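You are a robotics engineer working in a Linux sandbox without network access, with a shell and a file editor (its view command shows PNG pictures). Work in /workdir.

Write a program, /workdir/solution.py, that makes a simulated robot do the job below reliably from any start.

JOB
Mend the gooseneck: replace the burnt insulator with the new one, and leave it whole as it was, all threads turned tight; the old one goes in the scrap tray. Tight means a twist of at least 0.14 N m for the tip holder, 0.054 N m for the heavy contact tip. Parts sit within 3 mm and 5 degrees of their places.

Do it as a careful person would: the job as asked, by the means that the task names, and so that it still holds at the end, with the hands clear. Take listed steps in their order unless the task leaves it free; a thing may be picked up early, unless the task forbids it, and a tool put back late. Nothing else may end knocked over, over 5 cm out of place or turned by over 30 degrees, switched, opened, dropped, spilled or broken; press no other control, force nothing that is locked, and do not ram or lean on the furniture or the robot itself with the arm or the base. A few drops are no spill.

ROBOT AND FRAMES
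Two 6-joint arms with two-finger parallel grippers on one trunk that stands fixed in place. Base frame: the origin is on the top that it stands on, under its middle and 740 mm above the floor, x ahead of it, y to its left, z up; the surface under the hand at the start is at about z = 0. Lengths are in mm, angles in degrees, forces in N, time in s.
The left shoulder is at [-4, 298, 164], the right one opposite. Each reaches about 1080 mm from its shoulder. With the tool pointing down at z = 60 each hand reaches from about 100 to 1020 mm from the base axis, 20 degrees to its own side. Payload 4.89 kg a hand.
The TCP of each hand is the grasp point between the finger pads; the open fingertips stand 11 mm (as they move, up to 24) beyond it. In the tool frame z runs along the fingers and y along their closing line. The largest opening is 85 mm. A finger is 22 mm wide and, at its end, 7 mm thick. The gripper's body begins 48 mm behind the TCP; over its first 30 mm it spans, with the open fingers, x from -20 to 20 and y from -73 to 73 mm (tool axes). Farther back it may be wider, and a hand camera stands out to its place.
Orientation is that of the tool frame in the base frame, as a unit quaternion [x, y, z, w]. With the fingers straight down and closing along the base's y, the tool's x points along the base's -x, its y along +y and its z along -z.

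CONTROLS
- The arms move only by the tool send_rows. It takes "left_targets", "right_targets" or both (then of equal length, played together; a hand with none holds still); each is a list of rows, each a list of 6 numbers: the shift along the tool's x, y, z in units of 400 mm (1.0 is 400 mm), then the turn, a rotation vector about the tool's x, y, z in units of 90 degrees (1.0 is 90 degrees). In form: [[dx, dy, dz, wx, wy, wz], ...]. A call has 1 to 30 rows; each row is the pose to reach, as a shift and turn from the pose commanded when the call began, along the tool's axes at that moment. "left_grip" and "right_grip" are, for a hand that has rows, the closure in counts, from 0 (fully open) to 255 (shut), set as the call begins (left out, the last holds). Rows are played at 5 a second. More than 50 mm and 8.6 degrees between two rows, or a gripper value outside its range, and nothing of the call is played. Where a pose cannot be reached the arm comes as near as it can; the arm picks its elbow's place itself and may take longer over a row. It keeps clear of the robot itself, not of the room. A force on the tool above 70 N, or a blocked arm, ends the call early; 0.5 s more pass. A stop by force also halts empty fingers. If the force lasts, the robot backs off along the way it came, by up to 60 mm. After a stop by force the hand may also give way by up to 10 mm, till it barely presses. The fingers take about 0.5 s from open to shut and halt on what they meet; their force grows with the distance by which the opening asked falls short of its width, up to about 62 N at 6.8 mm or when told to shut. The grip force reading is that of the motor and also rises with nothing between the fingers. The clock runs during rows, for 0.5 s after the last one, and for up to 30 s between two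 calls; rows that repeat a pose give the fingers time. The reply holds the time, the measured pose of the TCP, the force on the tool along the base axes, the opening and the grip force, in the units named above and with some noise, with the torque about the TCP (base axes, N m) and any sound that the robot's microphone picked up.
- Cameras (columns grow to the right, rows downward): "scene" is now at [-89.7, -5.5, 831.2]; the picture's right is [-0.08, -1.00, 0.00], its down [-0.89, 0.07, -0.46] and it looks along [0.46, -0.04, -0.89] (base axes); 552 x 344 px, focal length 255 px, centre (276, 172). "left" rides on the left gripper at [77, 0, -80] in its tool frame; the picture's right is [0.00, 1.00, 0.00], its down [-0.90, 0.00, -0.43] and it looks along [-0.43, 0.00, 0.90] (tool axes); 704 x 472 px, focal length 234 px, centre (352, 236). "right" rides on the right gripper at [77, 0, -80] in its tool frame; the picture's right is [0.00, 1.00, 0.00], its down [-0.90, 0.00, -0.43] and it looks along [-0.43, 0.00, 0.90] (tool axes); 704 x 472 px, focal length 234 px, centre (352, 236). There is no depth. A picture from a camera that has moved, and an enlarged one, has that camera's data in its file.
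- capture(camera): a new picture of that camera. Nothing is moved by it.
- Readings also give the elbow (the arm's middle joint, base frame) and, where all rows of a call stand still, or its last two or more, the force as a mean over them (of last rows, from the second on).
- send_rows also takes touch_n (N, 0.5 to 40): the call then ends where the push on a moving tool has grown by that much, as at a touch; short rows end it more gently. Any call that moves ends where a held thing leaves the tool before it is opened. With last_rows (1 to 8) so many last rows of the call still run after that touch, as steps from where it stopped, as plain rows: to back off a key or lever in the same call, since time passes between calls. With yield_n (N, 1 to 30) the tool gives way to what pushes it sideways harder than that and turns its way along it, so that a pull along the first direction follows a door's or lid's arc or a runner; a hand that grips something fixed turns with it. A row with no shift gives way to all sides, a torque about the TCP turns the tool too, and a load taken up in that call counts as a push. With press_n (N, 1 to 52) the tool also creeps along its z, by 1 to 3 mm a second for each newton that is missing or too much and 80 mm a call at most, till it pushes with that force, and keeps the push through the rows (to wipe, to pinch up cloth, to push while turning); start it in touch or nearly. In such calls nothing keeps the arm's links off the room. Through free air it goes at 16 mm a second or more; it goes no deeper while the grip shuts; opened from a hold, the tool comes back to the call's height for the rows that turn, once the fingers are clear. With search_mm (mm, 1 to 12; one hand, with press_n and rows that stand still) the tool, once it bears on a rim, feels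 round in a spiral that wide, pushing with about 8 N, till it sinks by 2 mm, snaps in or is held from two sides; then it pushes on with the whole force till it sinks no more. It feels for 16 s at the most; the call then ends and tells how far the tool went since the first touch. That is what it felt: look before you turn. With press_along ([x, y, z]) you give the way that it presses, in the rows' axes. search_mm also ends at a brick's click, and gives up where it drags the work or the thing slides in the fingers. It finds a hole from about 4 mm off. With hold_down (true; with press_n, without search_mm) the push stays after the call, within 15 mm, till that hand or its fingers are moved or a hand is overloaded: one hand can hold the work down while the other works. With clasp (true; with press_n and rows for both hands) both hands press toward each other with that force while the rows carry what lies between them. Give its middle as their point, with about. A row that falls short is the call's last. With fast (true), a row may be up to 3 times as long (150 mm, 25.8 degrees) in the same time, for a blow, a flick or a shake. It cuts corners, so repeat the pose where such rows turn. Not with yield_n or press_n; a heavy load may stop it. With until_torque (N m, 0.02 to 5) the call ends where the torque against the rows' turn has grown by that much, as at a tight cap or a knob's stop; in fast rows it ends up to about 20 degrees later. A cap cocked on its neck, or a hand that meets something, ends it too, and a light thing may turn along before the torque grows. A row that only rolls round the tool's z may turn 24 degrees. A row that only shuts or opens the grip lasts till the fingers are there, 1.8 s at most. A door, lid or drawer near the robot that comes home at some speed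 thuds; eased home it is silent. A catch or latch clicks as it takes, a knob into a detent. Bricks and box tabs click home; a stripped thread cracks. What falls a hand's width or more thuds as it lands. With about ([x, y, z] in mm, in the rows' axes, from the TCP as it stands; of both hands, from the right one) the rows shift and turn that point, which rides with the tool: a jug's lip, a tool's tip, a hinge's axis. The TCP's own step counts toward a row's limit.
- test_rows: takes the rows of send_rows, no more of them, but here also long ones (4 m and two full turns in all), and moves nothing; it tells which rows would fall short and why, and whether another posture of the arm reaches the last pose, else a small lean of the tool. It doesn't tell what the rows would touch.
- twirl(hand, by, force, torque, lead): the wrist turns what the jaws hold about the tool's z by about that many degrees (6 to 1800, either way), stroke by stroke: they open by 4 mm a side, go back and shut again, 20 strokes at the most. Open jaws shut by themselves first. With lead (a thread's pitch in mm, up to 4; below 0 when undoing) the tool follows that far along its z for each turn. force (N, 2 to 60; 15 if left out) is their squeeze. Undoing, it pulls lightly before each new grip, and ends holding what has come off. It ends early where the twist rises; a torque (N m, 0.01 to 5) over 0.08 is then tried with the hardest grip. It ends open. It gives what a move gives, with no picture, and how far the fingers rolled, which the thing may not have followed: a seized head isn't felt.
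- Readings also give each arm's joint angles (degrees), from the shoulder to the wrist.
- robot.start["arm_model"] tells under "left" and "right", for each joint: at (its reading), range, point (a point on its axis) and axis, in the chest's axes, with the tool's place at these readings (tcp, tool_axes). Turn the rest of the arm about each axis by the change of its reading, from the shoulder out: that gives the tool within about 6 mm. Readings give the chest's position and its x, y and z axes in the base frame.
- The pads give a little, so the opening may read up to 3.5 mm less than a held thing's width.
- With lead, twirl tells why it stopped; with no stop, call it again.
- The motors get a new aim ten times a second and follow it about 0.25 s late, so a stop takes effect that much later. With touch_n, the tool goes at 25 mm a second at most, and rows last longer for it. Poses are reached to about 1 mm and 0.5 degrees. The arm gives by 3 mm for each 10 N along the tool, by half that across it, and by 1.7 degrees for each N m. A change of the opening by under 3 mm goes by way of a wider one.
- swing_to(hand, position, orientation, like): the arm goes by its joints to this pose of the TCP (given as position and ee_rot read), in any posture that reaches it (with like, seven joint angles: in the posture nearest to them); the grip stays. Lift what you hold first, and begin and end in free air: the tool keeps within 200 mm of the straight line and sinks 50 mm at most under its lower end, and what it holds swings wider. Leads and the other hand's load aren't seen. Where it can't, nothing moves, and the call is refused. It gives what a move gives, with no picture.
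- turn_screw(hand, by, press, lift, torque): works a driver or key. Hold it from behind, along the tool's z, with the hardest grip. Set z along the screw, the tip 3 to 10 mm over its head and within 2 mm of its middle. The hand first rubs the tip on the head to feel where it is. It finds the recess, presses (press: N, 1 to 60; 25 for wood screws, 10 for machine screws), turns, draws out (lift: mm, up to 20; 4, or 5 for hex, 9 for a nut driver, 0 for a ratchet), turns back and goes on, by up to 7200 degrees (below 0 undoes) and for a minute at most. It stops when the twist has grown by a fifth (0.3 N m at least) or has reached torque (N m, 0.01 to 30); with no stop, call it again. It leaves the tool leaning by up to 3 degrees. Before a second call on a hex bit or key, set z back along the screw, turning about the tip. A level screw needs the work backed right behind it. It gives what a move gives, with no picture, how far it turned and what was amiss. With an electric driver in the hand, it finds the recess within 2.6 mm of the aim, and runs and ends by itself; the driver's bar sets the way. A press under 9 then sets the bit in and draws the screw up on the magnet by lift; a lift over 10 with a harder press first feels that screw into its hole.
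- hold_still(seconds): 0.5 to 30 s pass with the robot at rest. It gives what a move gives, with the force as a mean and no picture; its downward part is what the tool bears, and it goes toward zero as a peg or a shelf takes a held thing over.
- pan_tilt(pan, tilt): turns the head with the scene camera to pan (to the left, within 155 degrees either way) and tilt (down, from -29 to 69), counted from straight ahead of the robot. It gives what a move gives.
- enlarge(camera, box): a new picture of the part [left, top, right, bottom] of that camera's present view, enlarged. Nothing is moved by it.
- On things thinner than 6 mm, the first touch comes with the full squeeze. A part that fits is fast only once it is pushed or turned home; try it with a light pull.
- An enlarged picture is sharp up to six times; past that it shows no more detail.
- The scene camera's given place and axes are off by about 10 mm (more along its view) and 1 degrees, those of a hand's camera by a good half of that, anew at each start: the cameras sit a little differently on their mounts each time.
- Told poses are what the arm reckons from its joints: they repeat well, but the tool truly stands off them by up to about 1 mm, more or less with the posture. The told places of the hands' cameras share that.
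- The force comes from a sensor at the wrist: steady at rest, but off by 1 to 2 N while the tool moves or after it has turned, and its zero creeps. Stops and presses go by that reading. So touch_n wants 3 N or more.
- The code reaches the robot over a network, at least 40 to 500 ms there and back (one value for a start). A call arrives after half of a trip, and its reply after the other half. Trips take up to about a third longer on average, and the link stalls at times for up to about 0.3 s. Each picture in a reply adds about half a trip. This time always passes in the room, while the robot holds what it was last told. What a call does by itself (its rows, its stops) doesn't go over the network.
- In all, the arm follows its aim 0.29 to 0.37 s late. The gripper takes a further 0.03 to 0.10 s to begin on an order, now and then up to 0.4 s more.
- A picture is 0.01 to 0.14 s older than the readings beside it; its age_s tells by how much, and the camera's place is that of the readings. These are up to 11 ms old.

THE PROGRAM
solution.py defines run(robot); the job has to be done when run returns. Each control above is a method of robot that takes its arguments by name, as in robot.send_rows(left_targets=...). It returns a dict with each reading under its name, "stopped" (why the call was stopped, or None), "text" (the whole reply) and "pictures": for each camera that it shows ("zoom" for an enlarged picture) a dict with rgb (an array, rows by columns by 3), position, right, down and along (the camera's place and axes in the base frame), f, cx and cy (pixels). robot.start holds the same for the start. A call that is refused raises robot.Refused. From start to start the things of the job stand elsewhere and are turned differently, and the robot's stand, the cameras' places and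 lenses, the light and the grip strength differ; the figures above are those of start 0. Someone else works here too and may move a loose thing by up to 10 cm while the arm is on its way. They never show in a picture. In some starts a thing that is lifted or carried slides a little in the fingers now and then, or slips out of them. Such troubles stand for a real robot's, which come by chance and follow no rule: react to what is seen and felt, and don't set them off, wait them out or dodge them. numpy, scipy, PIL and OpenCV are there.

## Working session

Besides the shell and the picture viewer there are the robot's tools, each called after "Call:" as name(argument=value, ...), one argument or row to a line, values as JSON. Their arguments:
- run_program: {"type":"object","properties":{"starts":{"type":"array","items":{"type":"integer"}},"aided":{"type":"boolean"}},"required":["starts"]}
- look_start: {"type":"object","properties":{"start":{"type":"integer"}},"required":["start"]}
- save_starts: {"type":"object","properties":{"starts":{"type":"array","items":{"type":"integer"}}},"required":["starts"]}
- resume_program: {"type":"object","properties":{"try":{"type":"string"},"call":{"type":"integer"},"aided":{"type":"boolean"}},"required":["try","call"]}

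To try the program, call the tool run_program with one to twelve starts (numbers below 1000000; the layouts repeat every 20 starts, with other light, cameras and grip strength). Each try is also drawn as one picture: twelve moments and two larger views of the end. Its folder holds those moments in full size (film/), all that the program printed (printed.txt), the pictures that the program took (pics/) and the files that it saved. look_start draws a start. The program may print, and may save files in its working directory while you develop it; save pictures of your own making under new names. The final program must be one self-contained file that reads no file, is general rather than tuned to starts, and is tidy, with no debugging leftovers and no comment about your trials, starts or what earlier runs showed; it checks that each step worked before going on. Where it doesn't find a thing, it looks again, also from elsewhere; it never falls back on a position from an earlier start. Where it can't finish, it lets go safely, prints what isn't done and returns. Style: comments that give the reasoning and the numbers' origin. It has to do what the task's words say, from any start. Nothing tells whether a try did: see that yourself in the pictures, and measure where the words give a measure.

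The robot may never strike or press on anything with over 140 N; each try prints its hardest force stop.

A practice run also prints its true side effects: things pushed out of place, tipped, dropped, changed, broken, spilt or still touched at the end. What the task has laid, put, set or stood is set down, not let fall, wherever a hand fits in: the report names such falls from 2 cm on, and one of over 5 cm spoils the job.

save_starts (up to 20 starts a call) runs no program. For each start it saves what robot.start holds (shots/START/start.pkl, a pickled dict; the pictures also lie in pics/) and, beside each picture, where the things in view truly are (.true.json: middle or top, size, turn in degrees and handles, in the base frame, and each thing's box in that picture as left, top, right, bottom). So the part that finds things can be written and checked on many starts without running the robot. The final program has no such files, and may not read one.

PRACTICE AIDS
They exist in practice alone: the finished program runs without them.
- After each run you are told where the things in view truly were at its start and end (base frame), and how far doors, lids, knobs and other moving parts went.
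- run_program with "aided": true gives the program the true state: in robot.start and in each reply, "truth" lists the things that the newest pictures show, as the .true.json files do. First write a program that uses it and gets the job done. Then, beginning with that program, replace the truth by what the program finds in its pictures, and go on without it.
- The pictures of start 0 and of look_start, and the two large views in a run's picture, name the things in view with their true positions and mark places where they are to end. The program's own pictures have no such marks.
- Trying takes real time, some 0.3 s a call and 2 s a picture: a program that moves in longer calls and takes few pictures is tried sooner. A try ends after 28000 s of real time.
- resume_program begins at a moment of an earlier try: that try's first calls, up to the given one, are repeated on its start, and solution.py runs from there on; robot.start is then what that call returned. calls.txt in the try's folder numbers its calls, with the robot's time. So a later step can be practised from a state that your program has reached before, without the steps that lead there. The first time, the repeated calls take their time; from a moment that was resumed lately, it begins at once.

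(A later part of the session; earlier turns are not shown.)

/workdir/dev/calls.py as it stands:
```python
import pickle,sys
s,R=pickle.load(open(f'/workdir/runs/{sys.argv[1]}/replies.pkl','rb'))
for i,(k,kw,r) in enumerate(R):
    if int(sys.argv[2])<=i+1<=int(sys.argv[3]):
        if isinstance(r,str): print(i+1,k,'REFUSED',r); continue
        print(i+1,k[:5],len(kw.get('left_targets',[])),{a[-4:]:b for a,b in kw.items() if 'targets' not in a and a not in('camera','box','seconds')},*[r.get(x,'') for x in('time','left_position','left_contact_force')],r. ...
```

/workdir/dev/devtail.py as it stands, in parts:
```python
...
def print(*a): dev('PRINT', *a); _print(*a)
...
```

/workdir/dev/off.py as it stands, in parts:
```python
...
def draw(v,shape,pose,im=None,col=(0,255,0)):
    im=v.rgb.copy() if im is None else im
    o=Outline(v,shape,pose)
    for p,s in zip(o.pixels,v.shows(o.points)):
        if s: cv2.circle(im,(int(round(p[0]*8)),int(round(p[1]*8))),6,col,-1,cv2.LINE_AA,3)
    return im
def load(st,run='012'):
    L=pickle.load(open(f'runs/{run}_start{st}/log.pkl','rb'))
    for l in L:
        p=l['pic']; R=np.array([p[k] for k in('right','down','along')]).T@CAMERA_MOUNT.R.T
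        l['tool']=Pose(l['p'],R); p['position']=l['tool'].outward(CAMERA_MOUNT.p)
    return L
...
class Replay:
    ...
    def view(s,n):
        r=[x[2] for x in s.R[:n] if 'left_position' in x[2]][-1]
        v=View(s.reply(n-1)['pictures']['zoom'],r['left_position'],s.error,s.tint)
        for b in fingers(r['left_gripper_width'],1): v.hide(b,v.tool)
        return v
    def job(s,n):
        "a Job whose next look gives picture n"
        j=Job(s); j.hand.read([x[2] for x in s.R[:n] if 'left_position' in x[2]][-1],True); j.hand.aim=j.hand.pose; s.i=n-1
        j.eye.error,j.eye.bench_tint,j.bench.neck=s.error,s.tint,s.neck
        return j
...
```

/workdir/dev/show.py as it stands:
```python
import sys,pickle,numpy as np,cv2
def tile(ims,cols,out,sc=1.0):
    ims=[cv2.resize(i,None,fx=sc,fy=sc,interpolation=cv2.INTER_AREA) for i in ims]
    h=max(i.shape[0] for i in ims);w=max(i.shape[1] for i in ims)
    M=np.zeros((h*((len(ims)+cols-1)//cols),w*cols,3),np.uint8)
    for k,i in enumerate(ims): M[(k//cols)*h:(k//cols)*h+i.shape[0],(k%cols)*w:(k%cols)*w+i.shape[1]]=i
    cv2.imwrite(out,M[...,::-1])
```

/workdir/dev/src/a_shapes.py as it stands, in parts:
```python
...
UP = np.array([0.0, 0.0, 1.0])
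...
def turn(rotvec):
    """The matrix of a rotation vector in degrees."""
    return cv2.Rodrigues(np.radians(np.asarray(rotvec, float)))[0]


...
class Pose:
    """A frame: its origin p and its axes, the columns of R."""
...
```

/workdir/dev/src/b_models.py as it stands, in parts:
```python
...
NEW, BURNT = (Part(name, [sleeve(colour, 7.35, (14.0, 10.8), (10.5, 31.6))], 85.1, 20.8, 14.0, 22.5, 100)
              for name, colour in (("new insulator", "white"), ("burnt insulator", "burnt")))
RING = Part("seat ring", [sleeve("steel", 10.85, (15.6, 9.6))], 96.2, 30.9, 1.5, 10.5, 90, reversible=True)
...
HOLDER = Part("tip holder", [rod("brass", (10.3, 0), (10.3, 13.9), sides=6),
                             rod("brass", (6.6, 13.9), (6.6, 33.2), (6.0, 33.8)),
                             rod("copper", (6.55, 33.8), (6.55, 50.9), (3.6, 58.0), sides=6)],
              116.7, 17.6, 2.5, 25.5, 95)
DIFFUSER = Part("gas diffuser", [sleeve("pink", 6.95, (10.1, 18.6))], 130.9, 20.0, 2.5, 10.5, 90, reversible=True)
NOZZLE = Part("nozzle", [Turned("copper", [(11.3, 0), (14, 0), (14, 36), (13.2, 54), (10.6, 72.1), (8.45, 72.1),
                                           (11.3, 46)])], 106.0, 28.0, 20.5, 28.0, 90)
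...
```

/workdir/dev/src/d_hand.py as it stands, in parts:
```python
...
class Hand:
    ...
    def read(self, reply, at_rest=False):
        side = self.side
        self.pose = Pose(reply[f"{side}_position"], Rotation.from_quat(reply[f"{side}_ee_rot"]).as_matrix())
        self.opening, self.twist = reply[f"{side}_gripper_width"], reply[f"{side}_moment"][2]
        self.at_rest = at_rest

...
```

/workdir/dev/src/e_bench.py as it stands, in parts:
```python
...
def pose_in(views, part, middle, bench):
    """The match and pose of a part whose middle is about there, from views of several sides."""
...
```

```bash
cd /workdir && python - <<'E'
import pickle
s,R=pickle.load(open('runs/015_start5/replies.pkl','rb'))
for i,(k,kw,r) in enumerate(R):
    if 'until_torque' in kw:
        for q in (R[i-1][2],r): print(i+1,q['time'],q['left_position'],q['left_ee_rot'],q['left_contact_force'],q['left_moment'],q['left_joint angles'][-1],(q['stopped'] or '')[:40],q.get('heard'))
print()
for run in ('015_start0','015_start1','014_start2'):
  s,R=pickle.load(open(f'runs/{run}/replies.pkl','rb'))
  for i,(k,kw,r) in enumerate(R):
    if 'until_torque' in kw:
        for q in (R[i-1][2],r): print(i+1,q['time'],q['left_position'],q['left_ee_rot'],q['left_contact_force'],q['left_moment'],q['left_joint angles'][-1],(q['stopped'] or '')[:40],q.get('heard'))
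  print()
E
python dev/calls.py 015_start17 39 48 | cut -c1-300;  python dev/calls.py 015_start17 105 108 | cut -c1-300; python dev/calls.py 015_start12 204 209 | cut -c1-300; python dev/calls.py 015_start12 220 228 | cut -c1-300
```

```text
320 424.8 [299.8, -50.2, 148.5] [-0.584, 0.812, 0.0, 0.002] [-0.4, 0.7, 0.2] [-0.07, -0.01, 0.0] 119.9 stopped in row 5 (left hand): the force  None
320 426.9 [299.5, -50.0, 148.2] [-0.064, 0.998, 0.001, 0.002] [-1.2, 2.0, 0.4] [-0.08, -0.03, 0.09] 55.6 stopped in row 6 (left hand): the torque None
355 474.3 [299.9, -49.8, 147.8] [-0.585, 0.811, 0.001, 0.001] [-0.5, 0.4, 0.9] [0.0, -0.01, 0.0] 119.9 stopped in row 6 (left hand): the force  None
355 476.4 [300.0, -50.0, 147.6] [-0.057, 0.998, 0.0, 0.002] [-2.4, 0.3, 1.3] [0.13, -0.24, 0.1] 54.9 stopped in row 6 (left hand): the torque None
390 522.8 [300.0, -49.9, 147.4] [-0.587, 0.81, 0.0, 0.0] [-0.3, 0.3, 0.4] [0.02, 0.04, 0.03] 120.2 stopped in row 6 (left hand): the force  None
390 524.8 [300.0, -49.9, 147.1] [-0.012, 1.0, 0.001, 0.001] [-2.0, 1.9, 0.9] [-0.13, -0.16, 0.09] 49.8 stopped in row 6 (left hand): the torque None
425 571.7 [300.0, -50.2, 147.6] [-0.584, 0.812, 0.002, 0.002] [-0.7, -0.4, -0.3] [0.02, -0.01, -0.03] 119.9 stopped in row 6 (left hand): the force  None
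425 573.7 [299.8, -50.0, 147.4] [-0.071, 0.998, 0.001, 0.002] [-1.8, 2.0, 1.6] [-0.12, -0.18, 0.1] 56.4 stopped in row 6 (left hand): the torque None
464 625.4 [300.1, -49.8, 148.1] [-0.587, 0.809, 0.0, 0.0] [-0.2, 0.0, 0.3] [0.11, 0.0, 0.03] 120.2 stopped in row 6 (left hand): the force  None
464 627.7 [300.3, -50.1, 147.8] [0.056, 0.998, 0.0, 0.001] [-2.0, 0.8, 2.0] [0.01, -0.18, 0.08] 41.9 stopped in row 7 (left hand): the torque None
499 674.7 [300.2, -49.9, 147.2] [-0.588, 0.809, 0.003, 0.002] [-0.5, -0.2, 0.6] [0.06, -0.06, 0.0] 120.4 stopped in row 5 (left hand): the force  None
499 676.5 [300.2, -49.9, 146.9] [-0.086, 0.996, 0.002, 0.002] [-0.9, 1.6, 1.3] [-0.11, -0.04, 0.12] 58.2 stopped in row 6 (left hand): the torque None
534 722.8 [300.2, -49.5, 147.7] [-0.589, 0.808, 0.001, 0.0] [0.4, -0.1, -0.2] [0.12, 0.07, 0.03] 120.4 stopped in row 6 (left hand): the force  None
534 724.9 [300.3, -50.2, 147.3] [0.02, 1.0, 0.002, 0.002] [-1.7, 2.1, 1.4] [-0.36, -0.13, 0.09] 46.1 stopped in row 6 (left hand): the torque None
569 771.3 [300.1, -50.0, 147.7] [-0.586, 0.81, 0.001, 0.0] [0.6, 0.6, 0.0] [-0.05, 0.14, -0.02] 120.0 stopped in row 6 (left hand): the force  None
569 773.1 [300.1, -50.1, 147.5] [-0.133, 0.991, 0.001, 0.0] [-1.4, 0.2, 0.6] [0.09, -0.11, 0.09] 63.6 stopped in row 5 (left hand): the torque None

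288 455.3 [299.9, -100.2, 148.0] [-0.56, 0.829, 0.001, -0.001] [-0.2, 0.2, 0.7] [0.01, -0.02, 0.02] 119.8 stopped in row 6 (left hand): the force  None
288 459.7 [300.5, -99.9, 147.3] [0.998, 0.07, 0.002, -0.001] [7.0, 0.9, -2.0] [-0.18, 0.33, 0.03] -120.2  None
292 465.7 [299.8, -100.3, 147.2] [-0.561, 0.828, 0.003, 0.003] [2.0, 0.2, 0.5] [-0.15, -0.06, -0.02] 120.1  None
292 469.8 [300.1, -99.9, 146.4] [0.998, 0.067, 0.004, 0.0] [7.5, -0.4, -0.7] [0.02, 0.38, 0.03] -120.5  None
296 475.9 [299.9, -100.3, 146.3] [-0.56, 0.829, 0.003, 0.004] [2.4, -1.4, 0.3] [0.05, -0.05, 0.0] 120.0  None
296 480.1 [300.1, -99.9, 145.5] [0.998, 0.068, 0.004, 0.0] [7.4, 0.9, -1.0] [-0.02, 0.51, 0.03] -120.3  None
300 486.2 [300.0, -100.2, 145.3] [-0.56, 0.828, 0.002, 0.002] [2.1, -0.5, 0.6] [-0.07, -0.03, -0.01] 119.9  None
300 491.2 [300.3, -99.8, 144.6] [0.998, 0.071, 0.003, 0.0] [8.3, 0.3, -1.3] [-0.08, 0.44, 0.04] -120.2  None
304 497.1 [299.7, -100.2, 144.7] [-0.558, 0.83, 0.002, 0.003] [2.1, -1.3, 0.4] [0.05, 0.0, 0.03] 119.7  None
304 500.0 [299.9, -100.0, 144.1] [0.52, 0.854, 0.003, 0.001] [3.2, -0.1, -1.1] [0.09, 0.39, -0.17] -10.7 stopped in row 11 (left hand): the torqu None

282 371.6 [299.7, -48.9, 147.9] [-0.584, 0.812, 0.0, 0.001] [-0.3, -0.9, 0.2] [0.1, -0.09, 0.0] 119.7 stopped in row 5 (left hand): the force  None
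282 375.5 [298.7, -49.4, 146.9] [0.995, 0.105, -0.001, -0.001] [1.3, -5.1, -5.4] [-0.3, 0.59, -0.33] -119.7  None
286 381.2 [299.6, -48.3, 147.0] [-0.586, 0.81, 0.0, 0.0] [1.1, 0.1, -0.1] [-0.14, -0.06, -0.01] 119.9  None
286 385.2 [298.1, -49.7, 146.1] [0.995, 0.101, -0.002, 0.0] [-1.0, -3.7, -3.6] [-0.18, 0.76, -0.34] -120.2  None
290 390.8 [299.9, -47.8, 145.8] [-0.587, 0.81, 0.001, 0.001] [1.6, -0.2, 0.6] [-0.02, 0.03, 0.0] 120.0  None
290 394.9 [298.0, -49.7, 144.8] [0.995, 0.099, -0.003, -0.001] [-2.0, -3.9, -3.9] [-0.19, 0.71, -0.32] -120.3  None
294 400.4 [299.6, -48.0, 145.2] [-0.588, 0.809, 0.001, 0.004] [0.8, -0.4, 0.0] [0.04, 0.05, -0.01] 120.3  None
294 404.4 [297.9, -49.6, 144.1] [0.995, 0.103, -0.003, 0.0] [-1.2, -3.6, -2.6] [-0.23, 0.82, -0.33] -120.0  None
298 410.0 [299.7, -47.7, 144.3] [-0.587, 0.809, 0.001, 0.0] [2.2, 0.3, 1.1] [-0.14, -0.08, 0.0] 120.1  None
298 412.8 [299.3, -50.0, 143.7] [0.579, 0.816, 0.0, 0.002] [2.0, 3.1, -1.9] [-0.1, 0.4, -0.83] -22.4 stopped in row 12 (left hand): the torqu None

286 379.5 [250.6, -99.5, 148.2] [-0.53, 0.848, 0.001, 0.001] [0.0, 0.6, -0.1] [-0.04, 0.03, -0.01] 120.0 stopped in row 6 (left hand): the force  None
286 383.5 [250.2, -100.2, 147.2] [0.999, 0.034, 0.0, -0.001] [-1.2, 5.6, -0.8] [-0.57, 0.4, 0.03] -120.1  None
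290 389.8 [250.4, -100.0, 147.0] [-0.531, 0.848, 0.002, 0.0] [-2.3, 0.6, 0.6] [0.07, -0.03, 0.03] 120.0  None
290 393.8 [250.5, -99.8, 146.0] [0.999, 0.036, 0.0, 0.001] [1.8, 4.6, -1.8] [-0.65, 0.34, 0.0] -120.0  None
294 399.2 [250.6, -99.7, 146.1] [-0.528, 0.849, 0.002, 0.002] [-1.8, 1.9, 0.4] [-0.16, 0.01, -0.03] 119.8  None
294 403.6 [250.2, -99.8, 144.9] [0.999, 0.034, -0.001, 0.0] [-0.9, 4.8, -1.7] [-0.47, 0.43, 0.06] -120.3  None
298 408.9 [250.4, -100.0, 144.9] [-0.529, 0.849, 0.003, 0.0] [1.0, -1.3, 0.4] [0.12, 0.09, 0.01] 119.8  None
298 413.3 [250.3, -100.0, 143.8] [0.999, 0.037, 0.0, 0.001] [2.0, 4.3, -2.1] [-0.56, 0.37, 0.05] -119.8  None
302 418.7 [250.4, -100.0, 144.3] [-0.53, 0.848, 0.001, -0.001] [-1.0, 0.5, 0.2] [0.03, 0.1, 0.0] 119.9  None
302 421.4 [250.3, -100.2, 143.8] [0.512, 0.859, 0.002, 0.001] [0.8, 3.7, -1.3] [-0.47, 0.17, -0.09] -5.6 stopped in row 9 (left hand): the torque None

39 send_ 3 {} 61.2 [308.9, 238.4, 339.7] [0.0, -0.7, -3.8] -0.07 85.3 0.0   
40 send_ 10 {} 64.2 [250.4, -160.4, 339.2] [0.1, -0.6, -4.0] -0.08 85.3 0.2   
41 hold_ 0 {} 65.5 [250.6, -160.1, 339.4] [0.2, -0.4, -3.8] -0.09 85.3 0.0   
42 enlar 0 {}         
43 enlar 0 {}         
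44 test_ 8 {}         left hand would fall short: row 7, 8 (row 7: joint 6 at its end (1 is at the shoulder); short by 6.0 mm and 129.0 degrees; another posture of the arm reaches the last pose)
45 send_ 22 {} 78.0 [250.1, -350.0, 338.8] [-0.3, -0.1, -0.2] -0.01 85.3 0.1   
46 hold_ 0 {} 79.2 [250.3, -349.9, 339.0] [-0.1, -0.1, -0.4] -0.01 85.3 0.1   
47 enlar 0 {}         
48 enlar 0 {}         
105 enlar 0 {}         
106 send_ 3 {} 188.2 [444.9, 28.5, 339.8] [-0.1, -1.4, -4.6] -0.08 85.3 0.2   
107 send_ 13 {} 191.4 [308.2, -356.3, 339.4] [0.1, -0.4, -4.4] -0.09 85.3 0.1   
108 hold_ 0 {} 192.7 [308.1, -356.0, 338.9] [-0.1, -0.7, -4.7] -0.08 85.3 0.1   
204 test_ 13 {}         left hand would fall short: row 7, 8, 9, 10, 11, 12, 13 (row 7: joint 6 at its end (1 is at the shoulder); short by 13.0 mm and 76.0 degrees; another posture of the arm reaches the last pose)
205 test_ 11 {}         left hand would fall short: row 10, 11 (row 10: the arm would meet the other arm; short by 22.0 mm and 0.0 degrees; no clear posture reaches the last pose from here; it does with the tool turned by [1
206 test_ 11 {}         
207 test_ 9 {}         
208 test_ 9 {}         
209 send_ 12 {} 270.6 [264.2, -170.6, 244.8] [-0.2, 3.0, -6.3] 0.04 33.7 0.1   
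220 send_ 5 {} 282.9 [263.5, -170.7, 45.3] [0.0, 0.0, -0.1] -0.02 20.3 51.0   
221 send_ 5 {} 284.6 [263.4, -170.7, 245.2] [0.1, 0.1, -0.1] -0.02 20.3 50.6   
222 test_ 16 {}         left hand would fall short: row 7, 8, 9, 10, 11, 12, 13, 14, 15, 16 (row 7: joint 6 at its end (1 is at the shoulder); short by 9.0 mm and 154.0 degrees; another posture of the arm reaches the last po
223 test_ 14 {}         left hand would fall short: row 7, 8, 9, 10, 11, 12, 13, 14 (row 7: joint 6 at its end (1 is at the shoulder); short by 11.0 mm and 147.0 degrees; no clear posture reaches the last pose from here; it 
224 test_ 14 {}         left hand would fall short: row 7, 8, 9, 10, 11, 12, 13, 14 (row 7: joint 6 at its end (1 is at the shoulder); short by 9.0 mm and 134.0 degrees; another posture of the arm reaches the last pose)
225 test_ 14 {}         left hand would fall short: row 7, 8, 9, 10, 11, 12, 13, 14 (row 7: joint 6 at its end (1 is at the shoulder); short by 10.0 mm and 135.0 degrees; another posture of the arm reaches the last pose)
226 test_ 14 {}         left hand would fall short: row 7, 8, 9, 10, 11, 12, 13, 14 (row 7: joint 6 at its end (1 is at the shoulder); short by 11.0 mm and 136.0 degrees; another posture of the arm reaches the last pose)
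227 test_ 14 {}         left hand would fall short: row 7, 8, 9, 10, 11, 12, 13, 14 (row 7: joint 6 at its end (1 is at the shoulder); short by 10.0 mm and 137.0 degrees; another posture of the arm reaches the last pose)
228 test_ 16 {}         left hand would fall short: row 7, 8, 9, 10, 11, 12, 13, 14, 15, 16 (row 7: joint 6 at its end (1 is at the shoulder); short by 6.0 mm and 142.0 degrees; another posture of the arm reaches the last po
```

```bash
cd /workdir && cat > dev/mz.py <<'E'
import pickle,sys,numpy as np,cv2
runs=sys.argv[1:]
H=170
im=np.full((H*len(runs),1500,3),255,np.uint8)
for n,run in enumerate(runs):
    s,R=pickle.load(open(f'runs/{run}/replies.pkl','rb'))
    d=np.array([[r['time'],r['left_joint angles'][-1],r['left_moment'][2],r['left_contact_force'][2],'touch_n' in kw] for k,kw,r in R if isinstance(r,dict) and 'left_moment' in r])
    x=(np.arange(len(d))*1490/len(d)).astype(int); y0=n*H+H//2
    cv2.line(im,(0,y0),(1500,y0),(200,200,200))
    for xx in x[d[:,4]>0]: cv2.line(im,(xx,y0+70),(xx,y0+80),(0,0,0))
    for c,sc,col in((1,0.45,(255,150,0)),(2,200,(0,0,255)),(3,10,(0,160,0))):
        cv2.polylines(im,[np.c_[x,y0-np.clip(d[:,c]*sc,-84,84)].astype(np.int32)],False,col,1,cv2.LINE_AA)
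    cv2.putText(im,run,(0,n*H+14),0,0.5,(0,0,0))
cv2.imwrite('pics/a.png',im)
E
python dev/mz.py 015_start0 015_start1 015_start5 015_start12 015_start17 014_start2
```

```text
(no output)
```

View /workdir/pics/a.png

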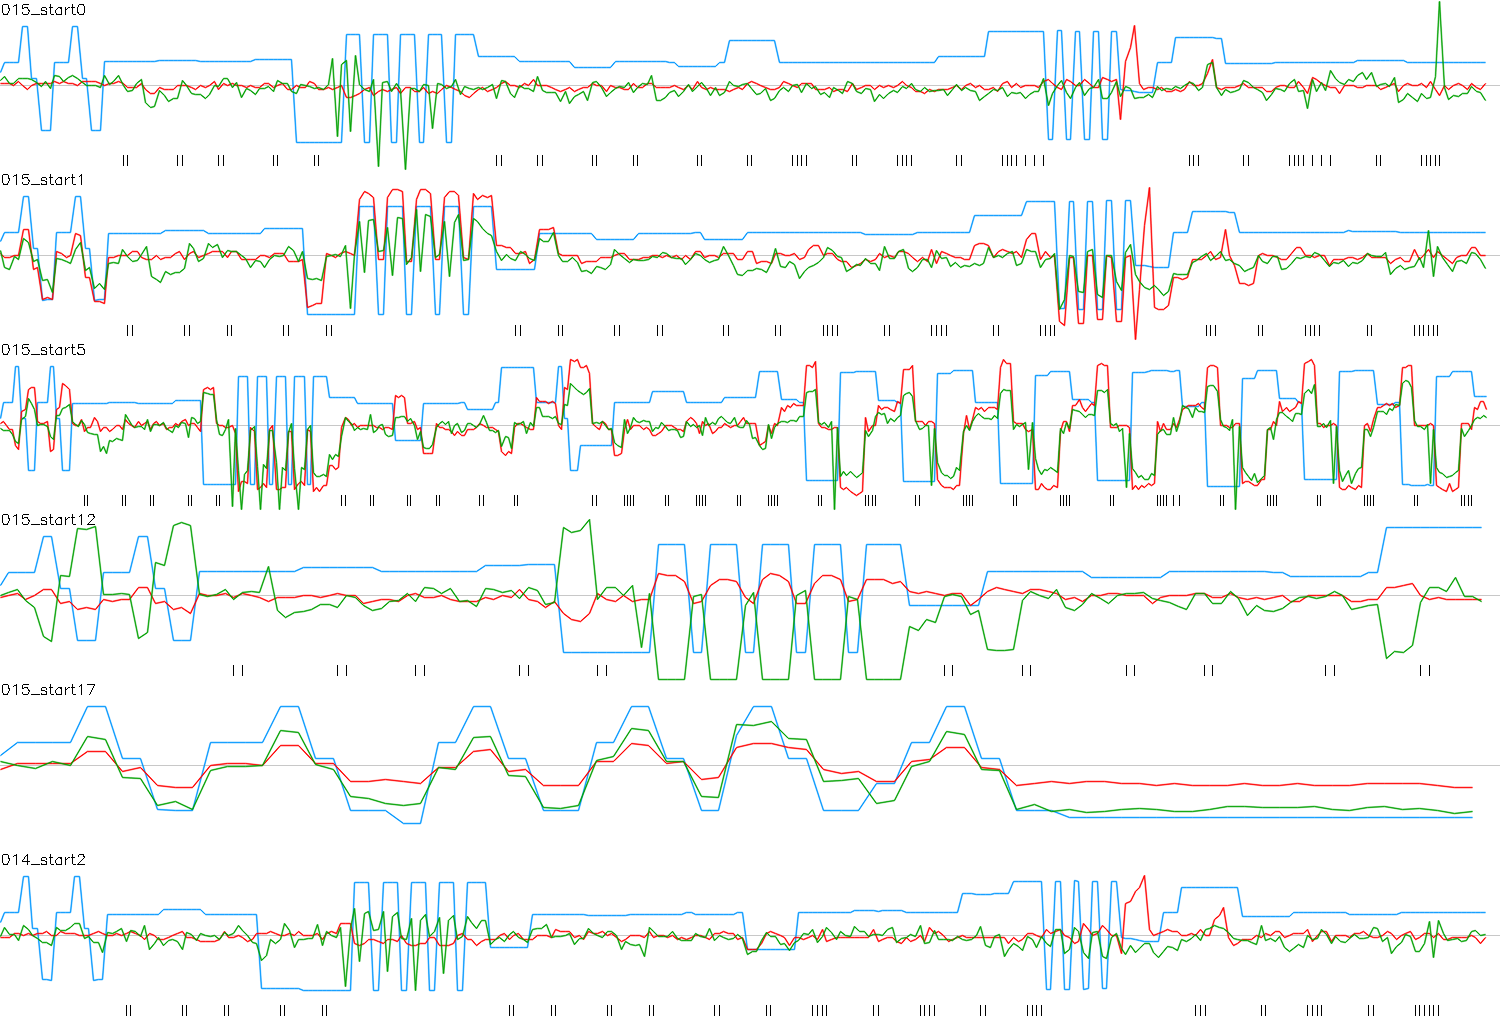

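```bash
cd /workdir && cat > dev/t5.py <<'E'
exec(open('/workdir/dev/off.py').read())
r=Replay('015_start19'); j=r.job(227); b=j.bench
b.tray=Pose([250,40,0],turn(90*UP)); b.board=Pose([275.5,-250.2,0])
b.places={NOZZLE:Pose([330,-250,13]),DIFFUSER:Pose([260,-220,13]),RING:Pose([341,-30,0]),BURNT:Pose([250,40,4]),HOLDER:Pose([220,-280,13])}
ns=[i+1 for i in r.files if 217<=i<227]; vs=[r.view(n) for n in ns]
s,p=pose_in(vs,NEW,np.array([331.6,-174.3,13.4]),b); print(s,p.p,p.axis)
pickle.dump((p.p,p.R),open('dev/p19.pkl','wb'))
r2=Replay('015_start12'); v2=[r2.view(i+1) for i in r2.files if 28<=i<38]
s,p2=pose_in(v2,NEW,np.array([264,-179,13.4]),r2.job(38).bench); print(s,p2.p,p2.axis)
pickle.dump((p2.p,p2.R),open('dev/p12.pkl','wb'))
tile([draw(v,NEW.shape,p) for v in vs]+[v.rgb for v in v2],3,'pics/a.png',0.6)
E
python dev/t5.py
```

```text
0.8573315580016363 [ 316.76 -169.74   16.31] [ 0.94 -0.29 -0.19]
0.8233563855802339 [ 265.36 -194.14   15.55] [-0.06  0.98 -0.17]
```

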